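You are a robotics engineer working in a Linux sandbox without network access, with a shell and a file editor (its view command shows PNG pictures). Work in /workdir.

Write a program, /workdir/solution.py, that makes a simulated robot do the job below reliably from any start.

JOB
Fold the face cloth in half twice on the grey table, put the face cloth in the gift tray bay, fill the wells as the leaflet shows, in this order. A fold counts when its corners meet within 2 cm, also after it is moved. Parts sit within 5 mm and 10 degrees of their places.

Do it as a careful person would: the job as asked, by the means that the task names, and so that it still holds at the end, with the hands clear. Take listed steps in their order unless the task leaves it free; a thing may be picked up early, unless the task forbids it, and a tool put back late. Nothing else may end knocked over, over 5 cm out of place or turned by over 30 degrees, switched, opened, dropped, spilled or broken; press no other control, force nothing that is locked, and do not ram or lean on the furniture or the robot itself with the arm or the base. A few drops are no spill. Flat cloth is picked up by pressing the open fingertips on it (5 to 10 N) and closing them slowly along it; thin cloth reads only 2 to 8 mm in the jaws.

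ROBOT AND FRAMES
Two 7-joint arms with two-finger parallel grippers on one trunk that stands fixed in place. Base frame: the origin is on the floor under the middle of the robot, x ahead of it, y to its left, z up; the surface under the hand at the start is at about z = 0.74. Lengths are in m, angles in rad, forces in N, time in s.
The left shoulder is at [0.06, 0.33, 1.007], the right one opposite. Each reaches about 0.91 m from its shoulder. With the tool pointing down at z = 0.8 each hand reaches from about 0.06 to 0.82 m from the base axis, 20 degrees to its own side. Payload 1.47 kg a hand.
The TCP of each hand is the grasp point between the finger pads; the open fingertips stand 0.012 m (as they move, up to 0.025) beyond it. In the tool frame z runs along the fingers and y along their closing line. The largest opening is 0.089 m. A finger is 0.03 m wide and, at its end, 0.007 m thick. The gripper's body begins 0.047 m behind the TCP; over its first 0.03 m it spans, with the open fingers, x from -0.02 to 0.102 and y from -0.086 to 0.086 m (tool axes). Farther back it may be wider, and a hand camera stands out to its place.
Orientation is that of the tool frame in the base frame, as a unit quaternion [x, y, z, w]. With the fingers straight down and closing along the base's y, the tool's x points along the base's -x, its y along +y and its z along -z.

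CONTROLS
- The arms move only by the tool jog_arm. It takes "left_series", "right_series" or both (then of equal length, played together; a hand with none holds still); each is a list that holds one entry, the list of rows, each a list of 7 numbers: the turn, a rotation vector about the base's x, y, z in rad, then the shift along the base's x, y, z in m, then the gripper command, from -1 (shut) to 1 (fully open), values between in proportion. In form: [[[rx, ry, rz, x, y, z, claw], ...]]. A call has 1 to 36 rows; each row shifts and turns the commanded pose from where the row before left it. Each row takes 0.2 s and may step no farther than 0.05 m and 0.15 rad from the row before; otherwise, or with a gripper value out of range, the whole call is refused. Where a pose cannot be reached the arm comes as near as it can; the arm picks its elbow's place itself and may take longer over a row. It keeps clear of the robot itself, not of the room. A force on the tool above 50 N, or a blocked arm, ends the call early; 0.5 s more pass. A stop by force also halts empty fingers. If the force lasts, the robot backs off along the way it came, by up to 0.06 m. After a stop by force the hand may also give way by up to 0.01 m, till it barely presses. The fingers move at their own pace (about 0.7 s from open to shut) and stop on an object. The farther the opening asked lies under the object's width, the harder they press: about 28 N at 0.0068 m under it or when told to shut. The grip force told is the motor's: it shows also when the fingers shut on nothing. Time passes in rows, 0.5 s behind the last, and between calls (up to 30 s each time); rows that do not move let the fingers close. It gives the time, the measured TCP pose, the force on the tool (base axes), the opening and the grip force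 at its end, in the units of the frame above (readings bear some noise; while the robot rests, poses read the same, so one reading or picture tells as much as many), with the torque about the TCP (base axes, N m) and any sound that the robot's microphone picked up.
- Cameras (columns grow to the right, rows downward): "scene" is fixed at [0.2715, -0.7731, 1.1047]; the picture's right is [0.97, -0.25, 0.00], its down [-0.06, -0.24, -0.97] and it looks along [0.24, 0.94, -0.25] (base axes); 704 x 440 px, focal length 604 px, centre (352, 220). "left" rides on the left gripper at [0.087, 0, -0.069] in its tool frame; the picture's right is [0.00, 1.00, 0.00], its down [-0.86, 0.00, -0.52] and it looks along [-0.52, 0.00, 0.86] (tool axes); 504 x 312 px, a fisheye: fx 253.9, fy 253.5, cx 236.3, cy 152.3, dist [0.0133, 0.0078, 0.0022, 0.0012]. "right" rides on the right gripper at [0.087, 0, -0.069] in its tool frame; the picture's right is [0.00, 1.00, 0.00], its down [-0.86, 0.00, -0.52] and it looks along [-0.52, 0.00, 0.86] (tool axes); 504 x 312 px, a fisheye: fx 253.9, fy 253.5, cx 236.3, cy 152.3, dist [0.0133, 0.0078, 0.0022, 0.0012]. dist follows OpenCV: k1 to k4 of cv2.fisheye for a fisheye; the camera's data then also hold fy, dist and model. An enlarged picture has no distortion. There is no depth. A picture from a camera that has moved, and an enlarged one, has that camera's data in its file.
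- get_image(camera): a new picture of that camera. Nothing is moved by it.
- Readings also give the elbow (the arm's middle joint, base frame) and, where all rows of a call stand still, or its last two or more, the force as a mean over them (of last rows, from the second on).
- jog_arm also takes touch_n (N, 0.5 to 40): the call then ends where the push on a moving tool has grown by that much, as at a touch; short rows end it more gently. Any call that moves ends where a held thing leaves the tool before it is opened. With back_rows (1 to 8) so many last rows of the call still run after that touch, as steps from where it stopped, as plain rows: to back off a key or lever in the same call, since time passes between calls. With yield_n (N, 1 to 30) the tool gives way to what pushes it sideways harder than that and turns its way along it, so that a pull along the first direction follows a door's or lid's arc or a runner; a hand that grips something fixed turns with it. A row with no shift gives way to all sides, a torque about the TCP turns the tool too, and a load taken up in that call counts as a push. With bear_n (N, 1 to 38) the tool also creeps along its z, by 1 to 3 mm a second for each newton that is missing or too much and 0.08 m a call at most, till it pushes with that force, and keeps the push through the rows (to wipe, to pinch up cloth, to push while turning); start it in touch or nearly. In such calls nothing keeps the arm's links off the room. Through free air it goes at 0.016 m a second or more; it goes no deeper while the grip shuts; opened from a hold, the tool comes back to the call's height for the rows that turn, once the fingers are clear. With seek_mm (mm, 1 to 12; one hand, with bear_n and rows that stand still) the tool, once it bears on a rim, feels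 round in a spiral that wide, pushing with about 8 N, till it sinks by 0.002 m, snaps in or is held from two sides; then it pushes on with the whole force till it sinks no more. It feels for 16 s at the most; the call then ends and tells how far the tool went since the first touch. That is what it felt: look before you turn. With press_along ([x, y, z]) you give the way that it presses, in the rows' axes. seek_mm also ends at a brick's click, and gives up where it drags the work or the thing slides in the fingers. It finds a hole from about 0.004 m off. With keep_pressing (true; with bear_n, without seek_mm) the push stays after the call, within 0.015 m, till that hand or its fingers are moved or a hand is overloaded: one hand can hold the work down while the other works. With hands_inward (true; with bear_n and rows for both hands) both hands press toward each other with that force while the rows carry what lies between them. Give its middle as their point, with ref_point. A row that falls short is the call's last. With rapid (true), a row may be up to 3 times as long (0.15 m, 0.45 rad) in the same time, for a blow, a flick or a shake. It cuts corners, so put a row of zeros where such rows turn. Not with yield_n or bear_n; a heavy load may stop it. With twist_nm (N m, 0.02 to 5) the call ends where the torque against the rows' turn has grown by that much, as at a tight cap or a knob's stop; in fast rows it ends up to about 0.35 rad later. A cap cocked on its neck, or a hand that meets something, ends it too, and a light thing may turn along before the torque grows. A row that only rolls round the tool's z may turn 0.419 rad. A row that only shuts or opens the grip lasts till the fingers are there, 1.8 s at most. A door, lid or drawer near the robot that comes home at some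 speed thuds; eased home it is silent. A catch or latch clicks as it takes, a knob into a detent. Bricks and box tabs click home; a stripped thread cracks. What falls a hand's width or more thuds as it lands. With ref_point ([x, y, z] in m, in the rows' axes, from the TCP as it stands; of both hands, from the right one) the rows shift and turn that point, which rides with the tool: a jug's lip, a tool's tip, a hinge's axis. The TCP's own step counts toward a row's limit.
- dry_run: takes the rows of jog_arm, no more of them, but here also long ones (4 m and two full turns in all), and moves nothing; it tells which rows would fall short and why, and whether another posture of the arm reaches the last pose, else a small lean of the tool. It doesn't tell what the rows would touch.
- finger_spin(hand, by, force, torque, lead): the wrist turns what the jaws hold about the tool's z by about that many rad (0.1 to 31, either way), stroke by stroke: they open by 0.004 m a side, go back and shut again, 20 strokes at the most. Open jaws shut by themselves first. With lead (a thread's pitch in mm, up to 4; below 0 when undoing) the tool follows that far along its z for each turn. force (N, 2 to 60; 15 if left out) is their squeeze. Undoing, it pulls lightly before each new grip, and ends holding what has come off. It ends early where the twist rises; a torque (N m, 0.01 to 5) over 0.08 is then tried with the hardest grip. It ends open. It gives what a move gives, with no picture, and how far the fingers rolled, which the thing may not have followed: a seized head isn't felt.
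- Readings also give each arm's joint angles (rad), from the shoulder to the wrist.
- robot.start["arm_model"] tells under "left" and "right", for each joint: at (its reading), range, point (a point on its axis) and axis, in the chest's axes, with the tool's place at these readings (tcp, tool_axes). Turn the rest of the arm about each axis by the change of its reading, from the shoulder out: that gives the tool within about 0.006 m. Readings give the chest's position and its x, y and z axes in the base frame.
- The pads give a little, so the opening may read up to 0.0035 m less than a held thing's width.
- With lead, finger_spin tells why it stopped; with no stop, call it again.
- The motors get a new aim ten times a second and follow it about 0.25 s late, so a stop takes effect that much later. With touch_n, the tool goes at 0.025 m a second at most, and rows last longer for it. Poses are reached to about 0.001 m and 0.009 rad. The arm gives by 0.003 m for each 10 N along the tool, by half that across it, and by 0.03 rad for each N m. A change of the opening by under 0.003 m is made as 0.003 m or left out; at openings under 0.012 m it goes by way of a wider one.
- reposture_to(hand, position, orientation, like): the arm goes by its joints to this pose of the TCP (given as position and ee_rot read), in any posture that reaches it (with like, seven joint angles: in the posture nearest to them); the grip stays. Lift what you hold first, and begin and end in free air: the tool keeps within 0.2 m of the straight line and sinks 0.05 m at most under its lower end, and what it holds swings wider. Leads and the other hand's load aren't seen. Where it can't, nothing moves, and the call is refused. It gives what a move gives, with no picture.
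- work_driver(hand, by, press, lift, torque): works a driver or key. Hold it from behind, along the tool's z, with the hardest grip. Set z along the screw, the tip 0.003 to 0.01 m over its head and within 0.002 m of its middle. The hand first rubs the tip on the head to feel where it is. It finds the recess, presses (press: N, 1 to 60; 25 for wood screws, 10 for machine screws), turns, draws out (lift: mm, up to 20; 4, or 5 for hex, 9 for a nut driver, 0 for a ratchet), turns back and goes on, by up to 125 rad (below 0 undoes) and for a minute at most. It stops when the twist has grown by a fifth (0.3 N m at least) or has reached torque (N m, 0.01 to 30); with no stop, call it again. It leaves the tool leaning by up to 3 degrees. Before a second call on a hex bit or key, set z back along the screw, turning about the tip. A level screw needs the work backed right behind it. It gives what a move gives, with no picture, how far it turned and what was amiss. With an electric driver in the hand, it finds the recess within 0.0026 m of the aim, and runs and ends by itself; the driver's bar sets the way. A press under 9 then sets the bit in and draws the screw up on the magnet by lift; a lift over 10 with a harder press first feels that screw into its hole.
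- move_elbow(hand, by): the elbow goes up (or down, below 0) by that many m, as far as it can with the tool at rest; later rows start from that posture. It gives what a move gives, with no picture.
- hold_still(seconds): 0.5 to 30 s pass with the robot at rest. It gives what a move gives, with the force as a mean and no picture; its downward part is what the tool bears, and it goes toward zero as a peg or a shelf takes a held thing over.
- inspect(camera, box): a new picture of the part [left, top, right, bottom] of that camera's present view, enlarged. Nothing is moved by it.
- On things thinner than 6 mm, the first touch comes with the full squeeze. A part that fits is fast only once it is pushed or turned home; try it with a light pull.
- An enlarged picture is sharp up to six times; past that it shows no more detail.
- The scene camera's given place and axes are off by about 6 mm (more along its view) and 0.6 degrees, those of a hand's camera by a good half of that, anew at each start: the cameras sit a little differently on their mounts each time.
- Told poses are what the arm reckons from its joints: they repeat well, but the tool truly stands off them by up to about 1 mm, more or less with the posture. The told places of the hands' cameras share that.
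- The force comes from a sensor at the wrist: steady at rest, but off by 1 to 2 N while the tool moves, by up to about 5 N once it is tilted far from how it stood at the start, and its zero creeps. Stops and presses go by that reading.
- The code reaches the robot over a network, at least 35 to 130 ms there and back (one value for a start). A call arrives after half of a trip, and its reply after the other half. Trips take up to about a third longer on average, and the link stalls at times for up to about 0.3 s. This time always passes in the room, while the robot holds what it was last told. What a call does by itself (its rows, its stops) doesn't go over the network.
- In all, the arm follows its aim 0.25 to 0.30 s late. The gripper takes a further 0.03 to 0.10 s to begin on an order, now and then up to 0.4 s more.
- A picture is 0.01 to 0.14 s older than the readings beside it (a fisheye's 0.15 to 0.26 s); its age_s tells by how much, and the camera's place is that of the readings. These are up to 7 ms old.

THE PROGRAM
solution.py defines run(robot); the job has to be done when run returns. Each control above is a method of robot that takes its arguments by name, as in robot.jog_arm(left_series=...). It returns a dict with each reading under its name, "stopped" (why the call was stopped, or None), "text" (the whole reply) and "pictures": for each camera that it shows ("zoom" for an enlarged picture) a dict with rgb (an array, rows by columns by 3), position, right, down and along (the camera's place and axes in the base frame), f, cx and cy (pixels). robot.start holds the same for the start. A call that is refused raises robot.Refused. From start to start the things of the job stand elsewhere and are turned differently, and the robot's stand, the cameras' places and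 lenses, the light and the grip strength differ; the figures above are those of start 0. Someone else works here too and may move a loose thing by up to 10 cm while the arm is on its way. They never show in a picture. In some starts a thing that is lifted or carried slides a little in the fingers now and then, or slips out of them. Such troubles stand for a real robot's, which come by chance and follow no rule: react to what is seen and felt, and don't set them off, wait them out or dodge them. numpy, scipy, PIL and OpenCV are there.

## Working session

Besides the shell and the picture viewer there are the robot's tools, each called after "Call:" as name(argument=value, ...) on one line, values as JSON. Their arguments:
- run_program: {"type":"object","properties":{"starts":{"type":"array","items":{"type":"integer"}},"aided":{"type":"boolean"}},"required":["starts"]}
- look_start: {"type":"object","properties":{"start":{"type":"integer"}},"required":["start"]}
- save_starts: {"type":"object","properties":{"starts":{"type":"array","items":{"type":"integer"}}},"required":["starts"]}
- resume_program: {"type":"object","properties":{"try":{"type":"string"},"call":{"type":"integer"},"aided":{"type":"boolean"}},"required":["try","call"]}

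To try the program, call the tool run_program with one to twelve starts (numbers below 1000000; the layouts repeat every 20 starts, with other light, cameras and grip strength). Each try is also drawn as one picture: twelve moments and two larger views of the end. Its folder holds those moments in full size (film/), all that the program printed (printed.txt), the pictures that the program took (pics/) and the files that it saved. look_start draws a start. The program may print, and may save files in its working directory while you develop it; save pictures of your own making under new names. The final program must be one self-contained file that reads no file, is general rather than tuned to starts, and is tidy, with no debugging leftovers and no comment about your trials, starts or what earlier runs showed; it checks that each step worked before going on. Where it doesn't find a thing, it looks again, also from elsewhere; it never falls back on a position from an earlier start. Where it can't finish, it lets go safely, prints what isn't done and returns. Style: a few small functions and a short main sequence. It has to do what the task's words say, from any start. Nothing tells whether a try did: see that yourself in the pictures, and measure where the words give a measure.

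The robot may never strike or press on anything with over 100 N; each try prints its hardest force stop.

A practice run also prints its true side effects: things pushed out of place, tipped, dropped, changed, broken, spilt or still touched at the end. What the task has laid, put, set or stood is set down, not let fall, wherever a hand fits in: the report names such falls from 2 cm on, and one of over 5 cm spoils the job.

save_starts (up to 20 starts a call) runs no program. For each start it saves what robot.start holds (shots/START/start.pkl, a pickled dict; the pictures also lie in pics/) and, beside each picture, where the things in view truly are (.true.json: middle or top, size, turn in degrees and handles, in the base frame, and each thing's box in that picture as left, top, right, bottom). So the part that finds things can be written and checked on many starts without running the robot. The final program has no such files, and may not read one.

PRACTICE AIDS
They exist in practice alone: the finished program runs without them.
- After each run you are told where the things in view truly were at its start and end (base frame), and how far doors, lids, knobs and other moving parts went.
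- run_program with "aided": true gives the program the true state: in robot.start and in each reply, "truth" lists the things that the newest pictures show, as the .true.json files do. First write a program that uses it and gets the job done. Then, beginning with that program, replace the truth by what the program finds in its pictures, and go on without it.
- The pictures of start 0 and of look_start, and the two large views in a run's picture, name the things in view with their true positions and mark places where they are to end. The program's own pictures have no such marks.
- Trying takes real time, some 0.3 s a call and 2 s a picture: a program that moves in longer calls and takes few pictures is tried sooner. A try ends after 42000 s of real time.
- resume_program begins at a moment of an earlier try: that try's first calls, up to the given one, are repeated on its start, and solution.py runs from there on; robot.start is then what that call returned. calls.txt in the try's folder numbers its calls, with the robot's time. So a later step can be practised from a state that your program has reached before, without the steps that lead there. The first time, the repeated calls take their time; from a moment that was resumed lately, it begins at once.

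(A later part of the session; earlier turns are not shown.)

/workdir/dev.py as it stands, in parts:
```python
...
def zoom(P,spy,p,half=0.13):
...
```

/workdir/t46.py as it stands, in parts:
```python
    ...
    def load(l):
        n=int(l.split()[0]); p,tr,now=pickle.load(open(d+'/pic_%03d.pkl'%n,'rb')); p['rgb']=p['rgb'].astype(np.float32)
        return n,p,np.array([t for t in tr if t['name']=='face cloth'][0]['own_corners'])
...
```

Call:
run_program(starts=[211,212,213,215,216,217,218,219,220,221,222,223])

```text
start 211: the program ran to its end; ended at 489 s after 327 calls; force stops 0; side effects: none; picture: runs/035_start211/film.png
truly, at the start (base frame, m): face cloth middle [0.56, 0.234, 0.76], its own corners [[0.576, 0.307, 0.743], [0.504, 0.244, 0.743], [0.536, 0.093, 0.743], [0.662, 0.294, 0.744]], 36% lying open; grey table top [0.709, 0.211, 0.74], turned -90.0 degrees; gift tray bay top [0.626, -0.009, 0.744], turned -90.0 degrees; yellow guest soap middle [0.476, -0.032, 0.752], turned 1.0 degrees; orange guest soap middle [0.385, 0.022, 0.752], turned 155.0 degrees; red guest soap middle [0.362, 0.19, 0.752], turned -159.0 degrees; purple guest soap middle [0.472, 0.07, 0.752], turned 50.0 degrees; blue guest soap middle [0.411, -0.241, 0.752], turned -146.0 degrees; green guest soap middle [0.41, -0.069, 0.752], turned -4.0 degrees; bath oil vial middle [0.474, -0.231, 0.774], turned -50.0 degrees; bath oil vial middle [0.38, -0.131, 0.774], turned 3.0 degrees; lip balm stick middle [0.484, -0.185, 0.772], turned 3.0 degrees; lip balm stick middle [0.369, -0.178, 0.772], turned 106.0 degrees; lip balm stick middle [0.411, -0.175, 0.772], turned 35.0 degrees; yellow soap strip middle [0.599, -0.336, 0.747], turned -1.0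 degrees; purple soap strip middle [0.599, -0.38, 0.747], turned 0.0 degrees
truly, at the end (base frame, m): face cloth middle [0.623, -0.009, 0.757], its own corners [[0.687, 0.051, 0.747], [0.691, 0.052, 0.767], [0.688, 0.064, 0.761], [0.683, 0.057, 0.754]], 27% lying open; grey table top [0.709, 0.211, 0.74], turned -90.0 degrees; gift tray bay top [0.626, -0.009, 0.744], turned -90.0 degrees; yellow guest soap middle [0.687, -0.131, 0.756], turned 2.0 degrees; orange guest soap middle [0.626, -0.131, 0.756], turned 150.0 degrees; red guest soap middle [0.567, -0.132, 0.756], turned -149.0 degrees; purple guest soap middle [0.687, -0.186, 0.756], turned 60.0 degrees; blue guest soap middle [0.627, -0.186, 0.756], turned 178.0 degrees; green guest soap middle [0.568, -0.187, 0.756], turned -29.0 degrees; bath oil vial middle [0.699, -0.236, 0.778], turned -90.0 degrees; bath oil vial middle [0.661, -0.236, 0.778], turned -37.0 degrees; lip balm stick middle [0.623, -0.235, 0.776], turned 3.0 degrees; lip balm stick middle [0.551, -0.234, 0.776], turned 107.0 degrees; lip balm stick middle [0.586, -0.235, 0.776], turned 34.0 degrees; green soap strip middle [0.599, -0.423, 0.747], turned 1.0 degrees; orange soap strip middle [0.599, -0.467, 0.747], turned -1.0 degrees

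start 212: the program ran to its end; ended at 570 s after 396 calls; force stops 0; side effects: none; picture: runs/035_start212/film.png
truly, at the start (base frame, m): face cloth middle [0.56, 0.234, 0.76], its own corners [[0.576, 0.307, 0.743], [0.504, 0.244, 0.743], [0.536, 0.093, 0.743], [0.662, 0.294, 0.744]], 36% lying open; grey table top [0.709, 0.211, 0.74], turned -90.0 degrees; gift tray bay top [0.626, -0.009, 0.744], turned -90.0 degrees; yellow guest soap middle [0.473, 0.093, 0.752], turned 48.0 degrees; orange guest soap middle [0.435, -0.038, 0.752], turned 85.0 degrees; red guest soap middle [0.399, 0.079, 0.752], turned 90.0 degrees; purple guest soap middle [0.446, 0.02, 0.752], turned 174.0 degrees; blue guest soap middle [0.392, -0.149, 0.752], turned -87.0 degrees; green guest soap middle [0.478, -0.152, 0.752], turned 115.0 degrees; bath oil vial middle [0.363, -0.008, 0.774], turned 147.0 degrees; bath oil vial middle [0.445, -0.232, 0.774], turned -108.0 degrees; lip balm stick middle [0.351, 0.077, 0.772], turned -33.0 degrees; lip balm stick middle [0.378, -0.235, 0.772], turned -155.0 degrees; lip balm stick middle [0.362, -0.101, 0.772], turned 166.0 degrees; yellow soap strip middle [0.599, -0.336, 0.747], turned -1.0 degrees; purple soap strip middle [0.599, -0.38, 0.747], turned 0.0 degrees
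truly, at the end (base frame, m): face cloth middle [0.627, -0.006, 0.757], its own corners [[0.691, 0.058, 0.748], [0.693, 0.054, 0.767], [0.689, 0.067, 0.761], [0.681, 0.064, 0.753]], 26% lying open; grey table top [0.709, 0.211, 0.74], turned -90.0 degrees; gift tray bay top [0.627, -0.009, 0.744], turned -90.0 degrees; yellow guest soap middle [0.687, -0.131, 0.756], turned 59.0 degrees; orange guest soap middle [0.627, -0.13, 0.756], turned 151.0 degrees; red guest soap middle [0.567, -0.131, 0.756], turned 90.0 degrees; purple guest soap middle [0.688, -0.187, 0.756], turned -180.0 degrees; blue guest soap middle [0.627, -0.186, 0.756], turned -63.0 degrees; green guest soap middle [0.568, -0.186, 0.756], turned 91.0 degrees; bath oil vial middle [0.661, -0.237, 0.778], turned 148.0 degrees; bath oil vial middle [0.702, -0.236, 0.778], turned -109.0 degrees; lip balm stick middle [0.623, -0.235, 0.776], turned -31.0 degrees; lip balm stick middle [0.586, -0.237, 0.776], turned -152.0 degrees; lip balm stick middle [0.552, -0.236, 0.776], turned 169.0 degrees; green soap strip middle [0.599, -0.423, 0.747], turned 1.0 degrees; orange soap strip middle [0.599, -0.467, 0.747], turned -1.0 degrees

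start 213: the program ran to its end; ended at 479 s after 324 calls; force stops 0; side effects: none; picture: runs/035_start213/film.png
truly, at the start (base frame, m): face cloth middle [0.56, 0.284, 0.76], its own corners [[0.576, 0.357, 0.743], [0.504, 0.294, 0.743], [0.536, 0.143, 0.743], [0.662, 0.344, 0.744]], 36% lying open; grey table top [0.709, 0.261, 0.74], turned -90.0 degrees; gift tray bay top [0.626, 0.041, 0.744], turned -90.0 degrees; yellow guest soap middle [0.483, 0.075, 0.752], turned 84.0 degrees; orange guest soap middle [0.363, 0.208, 0.752], turned -110.0 degrees; red guest soap middle [0.48, 0.154, 0.752], turned -177.0 degrees; purple guest soap middle [0.471, -0.188, 0.752], turned 85.0 degrees; blue guest soap middle [0.372, -0.054, 0.752], turned 46.0 degrees; green guest soap middle [0.439, -0.129, 0.752], turned -6.0 degrees; bath oil vial middle [0.416, 0.051, 0.774], turned 6.0 degrees; bath oil vial middle [0.491, -0.106, 0.774], turned -74.0 degrees; lip balm stick middle [0.498, -0.02, 0.772], turned -96.0 degrees; lip balm stick middle [0.365, 0.124, 0.772], turned -110.0 degrees; lip balm stick middle [0.383, -0.128, 0.772], turned -68.0 degrees; yellow soap strip middle [0.599, -0.286, 0.747], turned -1.0 degrees; purple soap strip middle [0.599, -0.33, 0.747], turned 0.0 degrees
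truly, at the end (base frame, m): face cloth middle [0.622, 0.043, 0.757], its own corners [[0.685, 0.102, 0.748], [0.687, 0.106, 0.766], [0.686, 0.117, 0.76], [0.681, 0.107, 0.752]], 27% lying open; grey table top [0.709, 0.261, 0.74], turned -90.0 degrees; gift tray bay top [0.627, 0.041, 0.744], turned -90.0 degrees; yellow guest soap middle [0.688, -0.081, 0.756], turned 89.0 degrees; orange guest soap middle [0.628, -0.082, 0.756], turned -119.0 degrees; red guest soap middle [0.568, -0.082, 0.756], turned 174.0 degrees; purple guest soap middle [0.688, -0.136, 0.756], turned 90.0 degrees; blue guest soap middle [0.626, -0.137, 0.756], turned 91.0 degrees; green guest soap middle [0.568, -0.137, 0.756], turned 6.0 degrees; bath oil vial middle [0.66, -0.184, 0.778], turned 8.0 degrees; bath oil vial middle [0.702, -0.185, 0.778], turned -74.0 degrees; lip balm stick middle [0.624, -0.187, 0.776], turned -96.0 degrees; lip balm stick middle [0.551, -0.185, 0.776], turned -110.0 degrees; lip balm stick middle [0.588, -0.185, 0.776], turned -68.0 degrees; orange soap strip middle [0.599, -0.417, 0.747], turned -1.0 degrees; blue soap strip middle [0.599, -0.46, 0.747], turned 0.0 degrees

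start 215: the program ran to its end; ended at 485 s after 317 calls; force stops 0; side effects: none; picture: runs/035_start215/film.png
truly, at the start (base frame, m): face cloth middle [0.56, 0.284, 0.76], its own corners [[0.576, 0.357, 0.743], [0.504, 0.294, 0.743], [0.536, 0.143, 0.743], [0.662, 0.344, 0.744]], 36% lying open; grey table top [0.709, 0.261, 0.74], turned -90.0 degrees; gift tray bay top [0.626, 0.041, 0.744], turned -90.0 degrees; yellow guest soap middle [0.436, 0.114, 0.752], turned -92.0 degrees; orange guest soap middle [0.381, 0.009, 0.752], turned 97.0 degrees; red guest soap middle [0.373, 0.128, 0.752], turned -113.0 degrees; purple guest soap middle [0.439, -0.138, 0.752], turned -89.0 degrees; blue guest soap middle [0.476, -0.201, 0.752], turned -173.0 degrees; green guest soap middle [0.418, -0.078, 0.752], turned 107.0 degrees; bath oil vial middle [0.416, 0.06, 0.774], turned -106.0 degrees; bath oil vial middle [0.368, -0.139, 0.774], turned -1.0 degrees; lip balm stick middle [0.487, 0.057, 0.772], turned 60.0 degrees; lip balm stick middle [0.363, -0.044, 0.772], turned 47.0 degrees; lip balm stick middle [0.455, 0.016, 0.772], turned 103.0 degrees; yellow soap strip middle [0.599, -0.286, 0.747], turned -1.0 degrees; purple soap strip middle [0.599, -0.33, 0.747], turned 0.0 degrees
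truly, at the end (base frame, m): face cloth middle [0.624, 0.045, 0.757], its own corners [[0.69, 0.101, 0.748], [0.684, 0.108, 0.766], [0.689, 0.118, 0.762], [0.684, 0.112, 0.755]], 27% lying open; grey table top [0.709, 0.261, 0.74], turned -90.0 degrees; gift tray bay top [0.626, 0.041, 0.744], turned -90.0 degrees; yellow guest soap middle [0.687, -0.081, 0.756], turned 178.0 degrees; orange guest soap middle [0.627, -0.082, 0.756], turned 62.0 degrees; red guest soap middle [0.566, -0.083, 0.756], turned -118.0 degrees; purple guest soap middle [0.686, -0.136, 0.756], turned -89.0 degrees; blue guest soap middle [0.627, -0.138, 0.756], turned 177.0 degrees; green guest soap middle [0.566, -0.136, 0.756], turned 177.0 degrees; bath oil vial middle [0.659, -0.185, 0.778], turned -107.0 degrees; bath oil vial middle [0.7, -0.185, 0.778], turned -2.0 degrees; lip balm stick middle [0.586, -0.187, 0.776], turned 60.0 degrees; lip balm stick middle [0.551, -0.185, 0.776], turned 47.0 degrees; lip balm stick middle [0.622, -0.185, 0.776], turned 98.0 degrees; orange soap strip middle [0.599, -0.417, 0.747], turned -1.0 degrees; blue soap strip middle [0.599, -0.46, 0.747], turned 0.0 degrees

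start 216: the program ran to its end; ended at 505 s after 355 calls; force stops 0; side effects: none; picture: runs/035_start216/film.png
truly, at the start (base frame, m): face cloth middle [0.51, 0.334, 0.76], its own corners [[0.526, 0.407, 0.743], [0.454, 0.344, 0.743], [0.486, 0.193, 0.743], [0.612, 0.394, 0.744]], 36% lying open; grey table top [0.659, 0.311, 0.74], turned -90.0 degrees; gift tray bay top [0.576, 0.091, 0.744], turned -90.0 degrees; yellow guest soap middle [0.423, 0.162, 0.752], turned -26.0 degrees; orange guest soap middle [0.419, 0.073, 0.752], turned 154.0 degrees; red guest soap middle [0.346, 0.123, 0.752], turned 100.0 degrees; purple guest soap middle [0.43, -0.136, 0.752], turned 94.0 degrees; blue guest soap middle [0.327, -0.055, 0.752], turned -40.0 degrees; green guest soap middle [0.329, -0.128, 0.752], turned -83.0 degrees; bath oil vial middle [0.3, 0.176, 0.774], turned -123.0 degrees; bath oil vial middle [0.441, -0.059, 0.774], turned -50.0 degrees; lip balm stick middle [0.385, -0.019, 0.772], turned 168.0 degrees; lip balm stick middle [0.363, 0.037, 0.772], turned -24.0 degrees; lip balm stick middle [0.313, 0.002, 0.772], turned -119.0 degrees; gift tray middle [0.576, 0.013, 0.752], turned -90.0 degrees; yellow soap strip middle [0.549, -0.236, 0.747], turned -1.0 degrees
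truly, at the end (base frame, m): face cloth middle [0.576, 0.092, 0.757], its own corners [[0.635, 0.157, 0.747], [0.634, 0.155, 0.768], [0.637, 0.167, 0.764], [0.634, 0.162, 0.756]], 26% lying open; grey table top [0.659, 0.311, 0.74], turned -90.0 degrees; gift tray bay top [0.577, 0.091, 0.744], turned -90.0 degrees; yellow guest soap middle [0.638, -0.032, 0.756], turned -30.0 degrees; orange guest soap middle [0.579, -0.032, 0.756], turned 150.0 degrees; red guest soap middle [0.517, -0.032, 0.756], turned 120.0 degrees; purple guest soap middle [0.639, -0.087, 0.756], turned 62.0 degrees; blue guest soap middle [0.579, -0.087, 0.756], turned -90.0 degrees; green guest soap middle [0.519, -0.088, 0.756], turned -94.0 degrees; bath oil vial middle [0.613, -0.136, 0.778], turned -121.0 degrees; bath oil vial middle [0.652, -0.135, 0.778], turned -51.0 degrees; lip balm stick middle [0.574, -0.135, 0.776], turned 167.0 degrees; lip balm stick middle [0.537, -0.135, 0.776], turned -24.0 degrees; lip balm stick middle [0.502, -0.135, 0.776], turned -118.0 degrees; blue soap strip middle [0.549, -0.41, 0.747], turned 0.0 degrees; red soap strip middle [0.549, -0.454, 0.747], turned 1.0 degrees

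start 217: the program ran to its end; ended at 611 s after 436 calls; force stops 0; side effects: none; picture: runs/035_start217/film.png
truly, at the start (base frame, m): face cloth middle [0.56, 0.284, 0.76], its own corners [[0.576, 0.357, 0.743], [0.504, 0.294, 0.743], [0.536, 0.143, 0.743], [0.662, 0.344, 0.744]], 36% lying open; grey table top [0.709, 0.261, 0.74], turned -90.0 degrees; gift tray bay top [0.626, 0.041, 0.744], turned -90.0 degrees; yellow guest soap middle [0.457, 0.049, 0.752], turned -14.0 degrees; orange guest soap middle [0.399, -0.017, 0.752], turned 73.0 degrees; red guest soap middle [0.456, 0.125, 0.752], turned -89.0 degrees; purple guest soap middle [0.479, -0.157, 0.752], turned 81.0 degrees; blue guest soap middle [0.414, -0.154, 0.752], turned -7.0 degrees; green guest soap middle [0.462, -0.073, 0.752], turned 99.0 degrees; bath oil vial middle [0.359, 0.206, 0.774], turned 57.0 degrees; bath oil vial middle [0.461, -0.006, 0.774], turned -83.0 degrees; lip balm stick middle [0.347, 0.019, 0.772], turned -81.0 degrees; lip balm stick middle [0.387, -0.072, 0.772], turned -65.0 degrees; lip balm stick middle [0.401, 0.093, 0.772], turned 159.0 degrees; yellow soap strip middle [0.599, -0.286, 0.747], turned -1.0 degrees; gift tray middle [0.626, -0.037, 0.752], turned -90.0 degrees
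truly, at the end (base frame, m): face cloth middle [0.625, 0.04, 0.757], its own corners [[0.69, 0.101, 0.748], [0.688, 0.1, 0.767], [0.689, 0.113, 0.763], [0.686, 0.106, 0.756]], 26% lying open; grey table top [0.709, 0.261, 0.74], turned -90.0 degrees; gift tray bay top [0.626, 0.041, 0.744], turned -90.0 degrees; yellow guest soap middle [0.687, -0.081, 0.756], turned 31.0 degrees; orange guest soap middle [0.627, -0.082, 0.756], turned 99.0 degrees; red guest soap middle [0.568, -0.082, 0.756], turned -152.0 degrees; purple guest soap middle [0.687, -0.137, 0.756], turned 92.0 degrees; blue guest soap middle [0.627, -0.137, 0.756], turned -4.0 degrees; green guest soap middle [0.567, -0.138, 0.756], turned 59.0 degrees; bath oil vial middle [0.66, -0.185, 0.778], turned -53.0 degrees; bath oil vial middle [0.701, -0.185, 0.778], turned -83.0 degrees; lip balm stick middle [0.586, -0.185, 0.776], turned -81.0 degrees; lip balm stick middle [0.623, -0.185, 0.776], turned -60.0 degrees; lip balm stick middle [0.551, -0.185, 0.776], turned 159.0 degrees; orange soap strip middle [0.599, -0.417, 0.747], turned -1.0 degrees; blue soap strip middle [0.599, -0.46, 0.747], turned 0.0 degrees

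start 218: the program ran to its end; ended at 568 s after 391 calls; force stops 0; side effects: none; picture: runs/035_start218/film.png
truly, at the start (base frame, m): face cloth middle [0.56, 0.334, 0.76], its own corners [[0.576, 0.407, 0.743], [0.504, 0.344, 0.743], [0.536, 0.193, 0.743], [0.662, 0.394, 0.744]], 36% lying open; grey table top [0.709, 0.311, 0.74], turned -90.0 degrees; gift tray bay top [0.626, 0.091, 0.744], turned -90.0 degrees; yellow guest soap middle [0.472, 0.128, 0.752], turned -129.0 degrees; orange guest soap middle [0.379, 0.057, 0.752], turned -59.0 degrees; red guest soap middle [0.378, 0.182, 0.752], turned 89.0 degrees; purple guest soap middle [0.451, -0.14, 0.752], turned -117.0 degrees; blue guest soap middle [0.434, -0.07, 0.752], turned -180.0 degrees; green guest soap middle [0.447, -0.007, 0.752], turned -47.0 degrees; bath oil vial middle [0.405, 0.122, 0.774], turned -147.0 degrees; bath oil vial middle [0.375, -0.002, 0.774], turned 105.0 degrees; lip balm stick middle [0.359, -0.089, 0.772], turned -5.0 degrees; lip balm stick middle [0.468, 0.18, 0.772], turned 84.0 degrees; lip balm stick middle [0.381, -0.044, 0.772], turned 85.0 degrees; yellow soap strip middle [0.599, -0.236, 0.747], turned -1.0 degrees; purple soap strip middle [0.599, -0.28, 0.747], turned 0.0 degrees
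truly, at the end (base frame, m): face cloth middle [0.625, 0.092, 0.757], its own corners [[0.69, 0.148, 0.748], [0.691, 0.154, 0.767], [0.692, 0.165, 0.761], [0.685, 0.155, 0.752]], 27% lying open; grey table top [0.709, 0.311, 0.74], turned -90.0 degrees; gift tray bay top [0.627, 0.091, 0.744], turned -90.0 degrees; yellow guest soap middle [0.688, -0.03, 0.756], turned -149.0 degrees; orange guest soap middle [0.628, -0.031, 0.756], turned -118.0 degrees; red guest soap middle [0.568, -0.03, 0.756], turned 119.0 degrees; purple guest soap middle [0.688, -0.085, 0.756], turned -122.0 degrees; blue guest soap middle [0.629, -0.086, 0.756], turned -150.0 degrees; green guest soap middle [0.569, -0.086, 0.756], turned -91.0 degrees; bath oil vial middle [0.663, -0.135, 0.778], turned -149.0 degrees; bath oil vial middle [0.703, -0.134, 0.778], turned 158.0 degrees; lip balm stick middle [0.589, -0.135, 0.776], turned -4.0 degrees; lip balm stick middle [0.552, -0.135, 0.776], turned 84.0 degrees; lip balm stick middle [0.625, -0.136, 0.776], turned 65.0 degrees; blue soap strip middle [0.599, -0.41, 0.747], turned 0.0 degrees; red soap strip middle [0.599, -0.454, 0.747], turned 1.0 degrees

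start 219: the program ran to its end; ended at 553 s after 376 calls; force stops 0; side effects: none; picture: runs/035_start219/film.png
truly, at the start (base frame, m): face cloth middle [0.56, 0.334, 0.76], its own corners [[0.576, 0.407, 0.743], [0.504, 0.344, 0.743], [0.536, 0.192, 0.743], [0.662, 0.394, 0.744]], 36% lying open; grey table top [0.709, 0.311, 0.74], turned -90.0 degrees; gift tray bay top [0.626, 0.09, 0.744], turned -90.0 degrees; yellow guest soap middle [0.464, 0.094, 0.752], turned 76.0 degrees; orange guest soap middle [0.403, 0.067, 0.752], turned 85.0 degrees; red guest soap middle [0.362, 0.191, 0.752], turned -151.0 degrees; purple guest soap middle [0.487, -0.084, 0.752], turned 104.0 degrees; blue guest soap middle [0.343, -0.005, 0.752], turned 61.0 degrees; green guest soap middle [0.427, -0.013, 0.752], turned 97.0 degrees; bath oil vial middle [0.379, 0.122, 0.774], turned 147.0 degrees; bath oil vial middle [0.364, -0.104, 0.774], turned 82.0 degrees; lip balm stick middle [0.451, 0.15, 0.772], turned -87.0 degrees; lip balm stick middle [0.476, 0.302, 0.772], turned -79.0 degrees; lip balm stick middle [0.458, 0.202, 0.772], turned -67.0 degrees; gift tray middle [0.626, 0.013, 0.752], turned -90.0 degrees; yellow soap strip middle [0.599, -0.236, 0.747], turned -1.0 degrees
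truly, at the end (base frame, m): face cloth middle [0.627, 0.092, 0.757], its own corners [[0.691, 0.154, 0.748], [0.689, 0.153, 0.767], [0.691, 0.166, 0.762], [0.686, 0.161, 0.754]], 26% lying open; grey table top [0.709, 0.311, 0.74], turned -90.0 degrees; gift tray bay top [0.627, 0.091, 0.744], turned -90.0 degrees; yellow guest soap middle [0.687, -0.031, 0.756], turned 120.0 degrees; orange guest soap middle [0.626, -0.032, 0.756], turned 151.0 degrees; red guest soap middle [0.569, -0.032, 0.756], turned -151.0 degrees; purple guest soap middle [0.689, -0.086, 0.756], turned 118.0 degrees; blue guest soap middle [0.629, -0.087, 0.756], turned 62.0 degrees; green guest soap middle [0.569, -0.087, 0.756], turned 62.0 degrees; bath oil vial middle [0.662, -0.135, 0.778], turned 150.0 degrees; bath oil vial middle [0.703, -0.135, 0.778], turned 82.0 degrees; lip balm stick middle [0.552, -0.136, 0.776], turned -88.0 degrees; lip balm stick middle [0.624, -0.134, 0.776], turned -119.0 degrees; lip balm stick middle [0.587, -0.136, 0.776], turned -68.0 degrees; blue soap strip middle [0.599, -0.41, 0.747], turned 0.0 degrees; red soap strip middle [0.599, -0.454, 0.747], turned 1.0 degrees

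start 220: the program ran to its end; ended at 546 s after 368 calls; force stops 0; side effects: none; picture: runs/035_start220/film.png
truly, at the start (base frame, m): face cloth middle [0.56, 0.334, 0.76], its own corners [[0.576, 0.407, 0.743], [0.504, 0.344, 0.743], [0.536, 0.193, 0.743], [0.662, 0.394, 0.744]], 36% lying open; grey table top [0.709, 0.311, 0.74], turned -90.0 degrees; gift tray bay top [0.626, 0.091, 0.744], turned -90.0 degrees; yellow guest soap middle [0.447, 0.114, 0.752], turned 146.0 degrees; orange guest soap middle [0.39, 0.038, 0.752], turned 7.0 degrees; red guest soap middle [0.371, 0.165, 0.752], turned -144.0 degrees; purple guest soap middle [0.429, -0.128, 0.752], turned -21.0 degrees; blue guest soap middle [0.405, -0.046, 0.752], turned -168.0 degrees; green guest soap middle [0.49, -0.047, 0.752], turned 87.0 degrees; bath oil vial middle [0.432, 0.182, 0.774], turned 108.0 degrees; bath oil vial middle [0.367, -0.132, 0.774], turned -144.0 degrees; lip balm stick middle [0.492, 0.181, 0.772], turned 75.0 degrees; lip balm stick middle [0.473, 0.042, 0.772], turned -123.0 degrees; lip balm stick middle [0.347, -0.022, 0.772], turned 83.0 degrees; yellow soap strip middle [0.599, -0.236, 0.747], turned -1.0 degrees; gift tray middle [0.626, 0.013, 0.752], turned -90.0 degrees
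truly, at the end (base frame, m): face cloth middle [0.628, 0.092, 0.757], its own corners [[0.69, 0.15, 0.747], [0.687, 0.157, 0.767], [0.691, 0.167, 0.763], [0.689, 0.16, 0.756]], 26% lying open; grey table top [0.709, 0.311, 0.74], turned -90.0 degrees; gift tray bay top [0.628, 0.091, 0.744], turned -90.0 degrees; yellow guest soap middle [0.69, -0.03, 0.756], turned 91.0 degrees; orange guest soap middle [0.629, -0.031, 0.756], turned -60.0 degrees; red guest soap middle [0.57, -0.031, 0.756], turned -179.0 degrees; purple guest soap middle [0.689, -0.086, 0.756], turned -31.0 degrees; blue guest soap middle [0.629, -0.086, 0.756], turned -153.0 degrees; green guest soap middle [0.569, -0.086, 0.756], turned 91.0 degrees; bath oil vial middle [0.663, -0.134, 0.778], turned 117.0 degrees; bath oil vial middle [0.703, -0.134, 0.778], turned -145.0 degrees; lip balm stick middle [0.554, -0.135, 0.776], turned 75.0 degrees; lip balm stick middle [0.625, -0.136, 0.776], turned -122.0 degrees; lip balm stick middle [0.589, -0.136, 0.776], turned 83.0 degrees; blue soap strip middle [0.599, -0.41, 0.747], turned 0.0 degrees; red soap strip middle [0.599, -0.454, 0.747], turned 1.0 degrees

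start 221: the program ran to its end; ended at 528 s after 358 calls; force stops 0; side effects: none; picture: runs/035_start221/film.png
truly, at the start (base frame, m): face cloth middle [0.66, 0.234, 0.76], its own corners [[0.676, 0.307, 0.743], [0.604, 0.244, 0.743], [0.636, 0.093, 0.743], [0.762, 0.294, 0.744]], 36% lying open; grey table top [0.809, 0.211, 0.74], turned -90.0 degrees; gift tray bay top [0.726, -0.009, 0.744], turned -90.0 degrees; yellow guest soap middle [0.579, 0.034, 0.752], turned 156.0 degrees; orange guest soap middle [0.525, -0.276, 0.752], turned 79.0 degrees; red guest soap middle [0.568, 0.101, 0.752], turned -31.0 degrees; purple guest soap middle [0.497, 0.105, 0.752], turned -23.0 degrees; blue guest soap middle [0.516, -0.14, 0.752], turned 87.0 degrees; green guest soap middle [0.54, -0.044, 0.752], turned -143.0 degrees; bath oil vial middle [0.569, -0.222, 0.774], turned 165.0 degrees; bath oil vial middle [0.47, -0.245, 0.774], turned 148.0 degrees; lip balm stick middle [0.568, -0.128, 0.772], turned 81.0 degrees; lip balm stick middle [0.463, -0.183, 0.772], turned -126.0 degrees; lip balm stick middle [0.463, -0.071, 0.772], turned 82.0 degrees
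truly, at the end (base frame, m): face cloth middle [0.727, -0.002, 0.757], its own corners [[0.789, 0.062, 0.748], [0.788, 0.061, 0.766], [0.788, 0.073, 0.761], [0.779, 0.071, 0.748]], 27% lying open; grey table top [0.809, 0.211, 0.74], turned -90.0 degrees; gift tray bay top [0.726, -0.009, 0.744], turned -90.0 degrees; yellow guest soap middle [0.786, -0.13, 0.756], turned 153.0 degrees; orange guest soap middle [0.726, -0.131, 0.756], turned 59.0 degrees; red guest soap middle [0.667, -0.131, 0.756], turned -1.0 degrees; purple guest soap middle [0.787, -0.185, 0.756], turned -27.0 degrees; blue guest soap middle [0.727, -0.186, 0.756], turned 92.0 degrees; green guest soap middle [0.667, -0.185, 0.756], turned -149.0 degrees; bath oil vial middle [0.799, -0.236, 0.778], turned 165.0 degrees; bath oil vial middle [0.76, -0.235, 0.778], turned 147.0 degrees; lip balm stick middle [0.722, -0.236, 0.776], turned 81.0 degrees; lip balm stick middle [0.687, -0.236, 0.776], turned -126.0 degrees; lip balm stick middle [0.651, -0.235, 0.776], turned 82.0 degrees; green soap strip middle [0.699, -0.423, 0.747], turned 1.0 degrees; orange soap strip middle [0.699, -0.466, 0.747], turned -1.0 degrees

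start 222: the program ran to its end; ended at 473 s after 330 calls; force stops 0; side effects: none; picture: runs/035_start222/film.png
truly, at the start (base frame, m): face cloth middle [0.61, 0.284, 0.76], its own corners [[0.626, 0.357, 0.743], [0.554, 0.294, 0.743], [0.586, 0.143, 0.743], [0.712, 0.344, 0.744]], 36% lying open; grey table top [0.759, 0.261, 0.74], turned -90.0 degrees; gift tray bay top [0.676, 0.041, 0.744], turned -90.0 degrees; yellow guest soap middle [0.409, 0.197, 0.752], turned 153.0 degrees; orange guest soap middle [0.458, 0.011, 0.752], turned 97.0 degrees; red guest soap middle [0.521, 0.134, 0.752], turned 71.0 degrees; purple guest soap middle [0.533, -0.155, 0.752], turned 90.0 degrees; blue guest soap middle [0.467, -0.161, 0.752], turned 133.0 degrees; green guest soap middle [0.528, -0.061, 0.752], turned -51.0 degrees; bath oil vial middle [0.436, 0.096, 0.774], turned -52.0 degrees; bath oil vial middle [0.423, -0.103, 0.774], turned 77.0 degrees; lip balm stick middle [0.435, -0.046, 0.772], turned 33.0 degrees; lip balm stick middle [0.508, -0.003, 0.772], turned -85.0 degrees; lip balm stick middle [0.47, -0.1, 0.772], turned 134.0 degrees; gift tray middle [0.676, -0.037, 0.752], turned -90.0 degrees; yellow soap strip middle [0.649, -0.286, 0.747], turned -1.0 degrees
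truly, at the end (base frame, m): face cloth middle [0.675, 0.042, 0.757], its own corners [[0.739, 0.101, 0.748], [0.738, 0.104, 0.767], [0.74, 0.115, 0.762], [0.737, 0.107, 0.752]], 26% lying open; grey table top [0.759, 0.261, 0.74], turned -90.0 degrees; gift tray bay top [0.677, 0.041, 0.744], turned -90.0 degrees; yellow guest soap middle [0.738, -0.081, 0.756], turned 179.0 degrees; orange guest soap middle [0.676, -0.08, 0.756], turned 62.0 degrees; red guest soap middle [0.617, -0.082, 0.756], turned 62.0 degrees; purple guest soap middle [0.738, -0.136, 0.756], turned 90.0 degrees; blue guest soap middle [0.678, -0.137, 0.756], turned 178.0 degrees; green guest soap middle [0.617, -0.136, 0.756], turned -31.0 degrees; bath oil vial middle [0.711, -0.184, 0.778], turned -51.0 degrees; bath oil vial middle [0.752, -0.187, 0.778], turned 77.0 degrees; lip balm stick middle [0.602, -0.186, 0.776], turned 33.0 degrees; lip balm stick middle [0.636, -0.186, 0.776], turned -85.0 degrees; lip balm stick middle [0.673, -0.186, 0.776], turned 133.0 degrees; orange soap strip middle [0.649, -0.416, 0.747], turned -1.0 degrees; blue soap strip middle [0.649, -0.46, 0.747], turned 0.0 degrees

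start 223: the program ran to its end; ended at 512 s after 336 calls; force stops 0; side effects: none; picture: runs/035_start223/film.png
truly, at the start (base frame, m): face cloth middle [0.61, 0.384, 0.76], its own corners [[0.626, 0.457, 0.743], [0.554, 0.394, 0.743], [0.586, 0.243, 0.743], [0.712, 0.444, 0.744]], 36% lying open; grey table top [0.759, 0.361, 0.74], turned -90.0 degrees; gift tray bay top [0.676, 0.141, 0.744], turned -90.0 degrees; yellow guest soap middle [0.463, 0.241, 0.752], turned -67.0 degrees; orange guest soap middle [0.444, -0.084, 0.752], turned -134.0 degrees; red guest soap middle [0.509, 0.168, 0.752], turned 169.0 degrees; purple guest soap middle [0.524, 0.06, 0.752], turned 170.0 degrees; blue guest soap middle [0.428, 0.052, 0.752], turned -47.0 degrees; green guest soap middle [0.528, 0.244, 0.752], turned -91.0 degrees; bath oil vial middle [0.411, 0.139, 0.774], turned 178.0 degrees; bath oil vial middle [0.436, -0.019, 0.774], turned 98.0 degrees; lip balm stick middle [0.4, 0.233, 0.772], turned -170.0 degrees; lip balm stick middle [0.442, 0.181, 0.772], turned -96.0 degrees; lip balm stick middle [0.479, -0.017, 0.772], turned 16.0 degrees; yellow soap strip middle [0.649, -0.186, 0.747], turned -1.0 degrees; purple soap strip middle [0.649, -0.229, 0.747], turned 0.0 degrees
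truly, at the end (base frame, m): face cloth middle [0.676, 0.145, 0.756], its own corners [[0.736, 0.213, 0.748], [0.739, 0.205, 0.767], [0.736, 0.219, 0.762], [0.734, 0.218, 0.753]], 26% lying open; grey table top [0.759, 0.361, 0.74], turned -90.0 degrees; gift tray bay top [0.679, 0.142, 0.744], turned -90.0 degrees; yellow guest soap middle [0.74, 0.019, 0.756], turned -94.0 degrees; orange guest soap middle [0.68, 0.02, 0.756], turned -178.0 degrees; red guest soap middle [0.621, 0.019, 0.756], turned 149.0 degrees; purple guest soap middle [0.741, -0.036, 0.756], turned -173.0 degrees; blue guest soap middle [0.681, -0.037, 0.756], turned -93.0 degrees; green guest soap middle [0.62, -0.037, 0.756], turned -121.0 degrees; bath oil vial middle [0.714, -0.085, 0.778], turned 173.0 degrees; bath oil vial middle [0.755, -0.084, 0.778], turned 97.0 degrees; lip balm stick middle [0.641, -0.085, 0.776], turned -170.0 degrees; lip balm stick middle [0.604, -0.085, 0.776], turned -96.0 degrees; lip balm stick middle [0.677, -0.085, 0.776], turned 16.0 degrees; green soap strip middle [0.649, -0.447, 0.747], turned -1.0 degrees; red soap strip middle [0.649, -0.403, 0.747], turned 1.0 degrees
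```

```bash
cd /workdir; cat > judge.py <<'E'
import numpy as np
W=[(.06,-.122),(0,-.122),(-.06,-.122),(.06,-.177),(0,-.177),(-.06,-.177)]; V=[(.034,-.2262),(.074,-.2262)]; B=[(-.076,-.2262),(-.04,-.2262),(-.004,-.2262)]
def judge(s,bay,mid,corners,parts):
    c=np.array(corners).reshape(4,2); p=np.array(parts).reshape(11,2)-bay
    sp=np.linalg.norm(c[:,None]-c[None],axis=2).max()
    e=[np.linalg.norm(p[i]-np.array(W[i])*1000) for i in range(6)]+[np.linalg.norm(p[6:8]-np.array(v)*1000,axis=1).min() for v in V]+[np.linalg.norm(p[8:]-np.array(v)*1000,axis=1).min() for v in B]
    print(s,'corners %.1f mm'%sp,'cloth off bay middle %.0f'%np.linalg.norm(np.subtract(mid,bay)),'worst part %.1f mm'%max(e),'OK' if sp<20 and max(e)<5 else 'FAIL')
E
python - <<'E'
from judge import judge
judge(211,(626,-9),(623,-9),[687,51,691,52,688,64,683,57],[687,-131,626,-131,567,-132,687,-186,627,-186,568,-187,699,-236,661,-236,623,-235,551,-234,586,-235])
judge(212,(627,-9),(627,-6),[691,58,693,54,689,67,681,64],[687,-131,627,-130,567,-131,688,-187,627,-186,568,-186,661,-237,702,-236,623,-235,586,-237,552,-236])
judge(213,(627,41),(622,43),[685,102,687,106,686,117,681,107],[688,-81,628,-82,568,-82,688,-136,626,-137,568,-137,660,-184,702,-185,624,-187,551,-185,588,-185])
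judge(215,(626,41),(624,45),[690,101,684,108,689,118,684,112],[687,-81,627,-82,566,-83,686,-136,627,-138,566,-136,659,-185,700,-185,586,-187,551,-185,622,-185])
judge(216,(577,91),(576,92),[635,157,634,155,637,167,634,162],[638,-32,579,-32,517,-32,639,-87,579,-87,519,-88,613,-136,652,-135,574,-135,537,-135,502,-135])
judge(217,(626,41),(625,40),[690,101,688,100,689,113,686,106],[687,-81,627,-82,568,-82,687,-137,627,-137,567,-138,660,-185,701,-185,586,-185,623,-185,551,-185])
judge(218,(627,91),(625,92),[690,148,691,154,692,165,685,155],[688,-30,628,-31,568,-30,688,-85,629,-86,569,-86,663,-135,703,-134,589,-135,552,-135,625,-136])
judge(219,(627,91),(627,92),[691,154,689,153,691,166,686,161],[687,-31,626,-32,569,-32,689,-86,629,-87,569,-87,662,-135,703,-135,552,-136,624,-134,587,-136])
judge(220,(628,91),(628,92),[690,150,687,157,691,167,689,160],[690,-30,629,-31,570,-31,689,-86,629,-86,569,-86,663,-134,703,-134,554,-135,625,-136,589,-136])
judge(221,(726,-9),(727,-2),[789,62,788,61,788,73,779,71],[786,-130,726,-131,667,-131,787,-185,727,-186,667,-185,799,-236,760,-235,722,-236,687,-236,651,-235])
judge(222,(677,41),(675,42),[739,101,738,104,740,115,737,107],[738,-81,676,-80,617,-82,738,-136,678,-137,617,-136,711,-184,752,-187,602,-186,636,-186,673,-186])
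judge(223,(679,142),(676,145),[736,213,739,205,736,219,734,218],[740,19,680,20,621,19,741,-36,681,-37,620,-37,714,-85,755,-84,641,-85,604,-85,677,-85])
E
for d in runs/035_start*; do echo $d $(wc -c < $d/printed.txt) $(grep -c -i "left the tool" $d/calls.txt); done; cat runs/035_start*/printed.txt; sed -n 100,112p runs/035_start217/calls.txt | cut -c1-220
```

```text
211 corners 13.0 mm cloth off bay middle 3 worst part 2.2 mm OK
212 corners 15.6 mm cloth off bay middle 3 worst part 2.1 mm OK
213 corners 15.0 mm cloth off bay middle 5 worst part 2.1 mm OK
215 corners 17.0 mm cloth off bay middle 4 worst part 2.2 mm OK
216 corners 12.4 mm cloth off bay middle 1 worst part 2.8 mm OK
217 corners 13.0 mm cloth off bay middle 1 worst part 2.2 mm OK
218 corners 17.1 mm cloth off bay middle 2 worst part 2.3 mm OK
219 corners 13.2 mm cloth off bay middle 1 worst part 2.2 mm OK
220 corners 17.0 mm cloth off bay middle 1 worst part 2.2 mm OK
221 corners 13.5 mm cloth off bay middle 7 worst part 1.4 mm OK
222 corners 14.0 mm cloth off bay middle 2 worst part 2.1 mm OK
223 corners 14.3 mm cloth off bay middle 4 worst part 2.8 mm OK
runs/035_start211 0 0
runs/035_start212 0 0
runs/035_start213 0 0
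runs/035_start215 0 0
runs/035_start216 0 0
runs/035_start217 0 0
runs/035_start218 0 0
runs/035_start219 0 0
runs/035_start220 0 0
runs/035_start221 0 0
runs/035_start222 0 0
runs/035_start223 0 0
100 127.4 s jog_arm
101 129.0 s jog_arm
102 129.9 s jog_arm
103 133.0 s jog_arm
104 134.6 s jog_arm
105 136.0 s jog_arm
106 137.9 s jog_arm
107 139.0 s hold_still
108 139.0 s inspect
109 140.8 s jog_arm
110 141.8 s hold_still
111 141.8 s inspect
112 143.6 s jog_arm
```

View /workdir/runs/035_start217/film.png

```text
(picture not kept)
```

```bash
cd /workdir
cat > t48.py <<'E'
import glob,json,sys,numpy as np
for d in sorted(glob.glob('runs/%s_start*'%sys.argv[1])):
    T={int(l.split()[0]):float(l.split()[1]) for l in open(d+'/calls.txt') if l.split() and l.split()[0].isdigit()}
    s=[]
    for f in sorted(glob.glob(d+'/pics/*zoom.json'),key=lambda f:int(f.split('/')[-1].split('_')[0])):
        j=json.load(open(f)); n=int(f.split('/')[-1].split('_')[0]); z=j['position'][2]
        s.append((n,z))
    print(d[5:],len(s),'pictures; tray looks at',[(n,int(T.get(n,-1))) for n,z in s if abs(z-1.1146)<.006])
E
python t48.py 035; cmp prog.py solution.py && echo same
```

```text
035_start211 47 pictures; tray looks at [(12, 17), (126, 207)]
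035_start212 66 pictures; tray looks at [(12, 18), (130, 212), (219, 332), (235, 354), (374, 540), (390, 562)]
035_start213 47 pictures; tray looks at [(12, 19), (126, 206)]
035_start215 46 pictures; tray looks at [(12, 18), (115, 195)]
035_start216 55 pictures; tray looks at [(12, 17), (113, 177), (348, 496), (364, -1)]
035_start217 75 pictures; tray looks at [(12, 17), (56, 74), (74, 94), (250, 353)]
035_start218 56 pictures; tray looks at [(12, 17), (125, 197), (329, 483), (344, 506)]
035_start219 58 pictures; tray looks at [(16, 25), (142, 225), (171, 257), (187, 280)]
035_start220 57 pictures; tray looks at [(12, 18), (138, 226), (306, 458), (321, 480)]
035_start221 56 pictures; tray looks at [(12, 18), (114, 187), (191, 290), (211, 320)]
035_start222 47 pictures; tray looks at [(12, 17), (125, 195)]
035_start223 48 pictures; tray looks at [(12, 17), (132, 211)]
same
```

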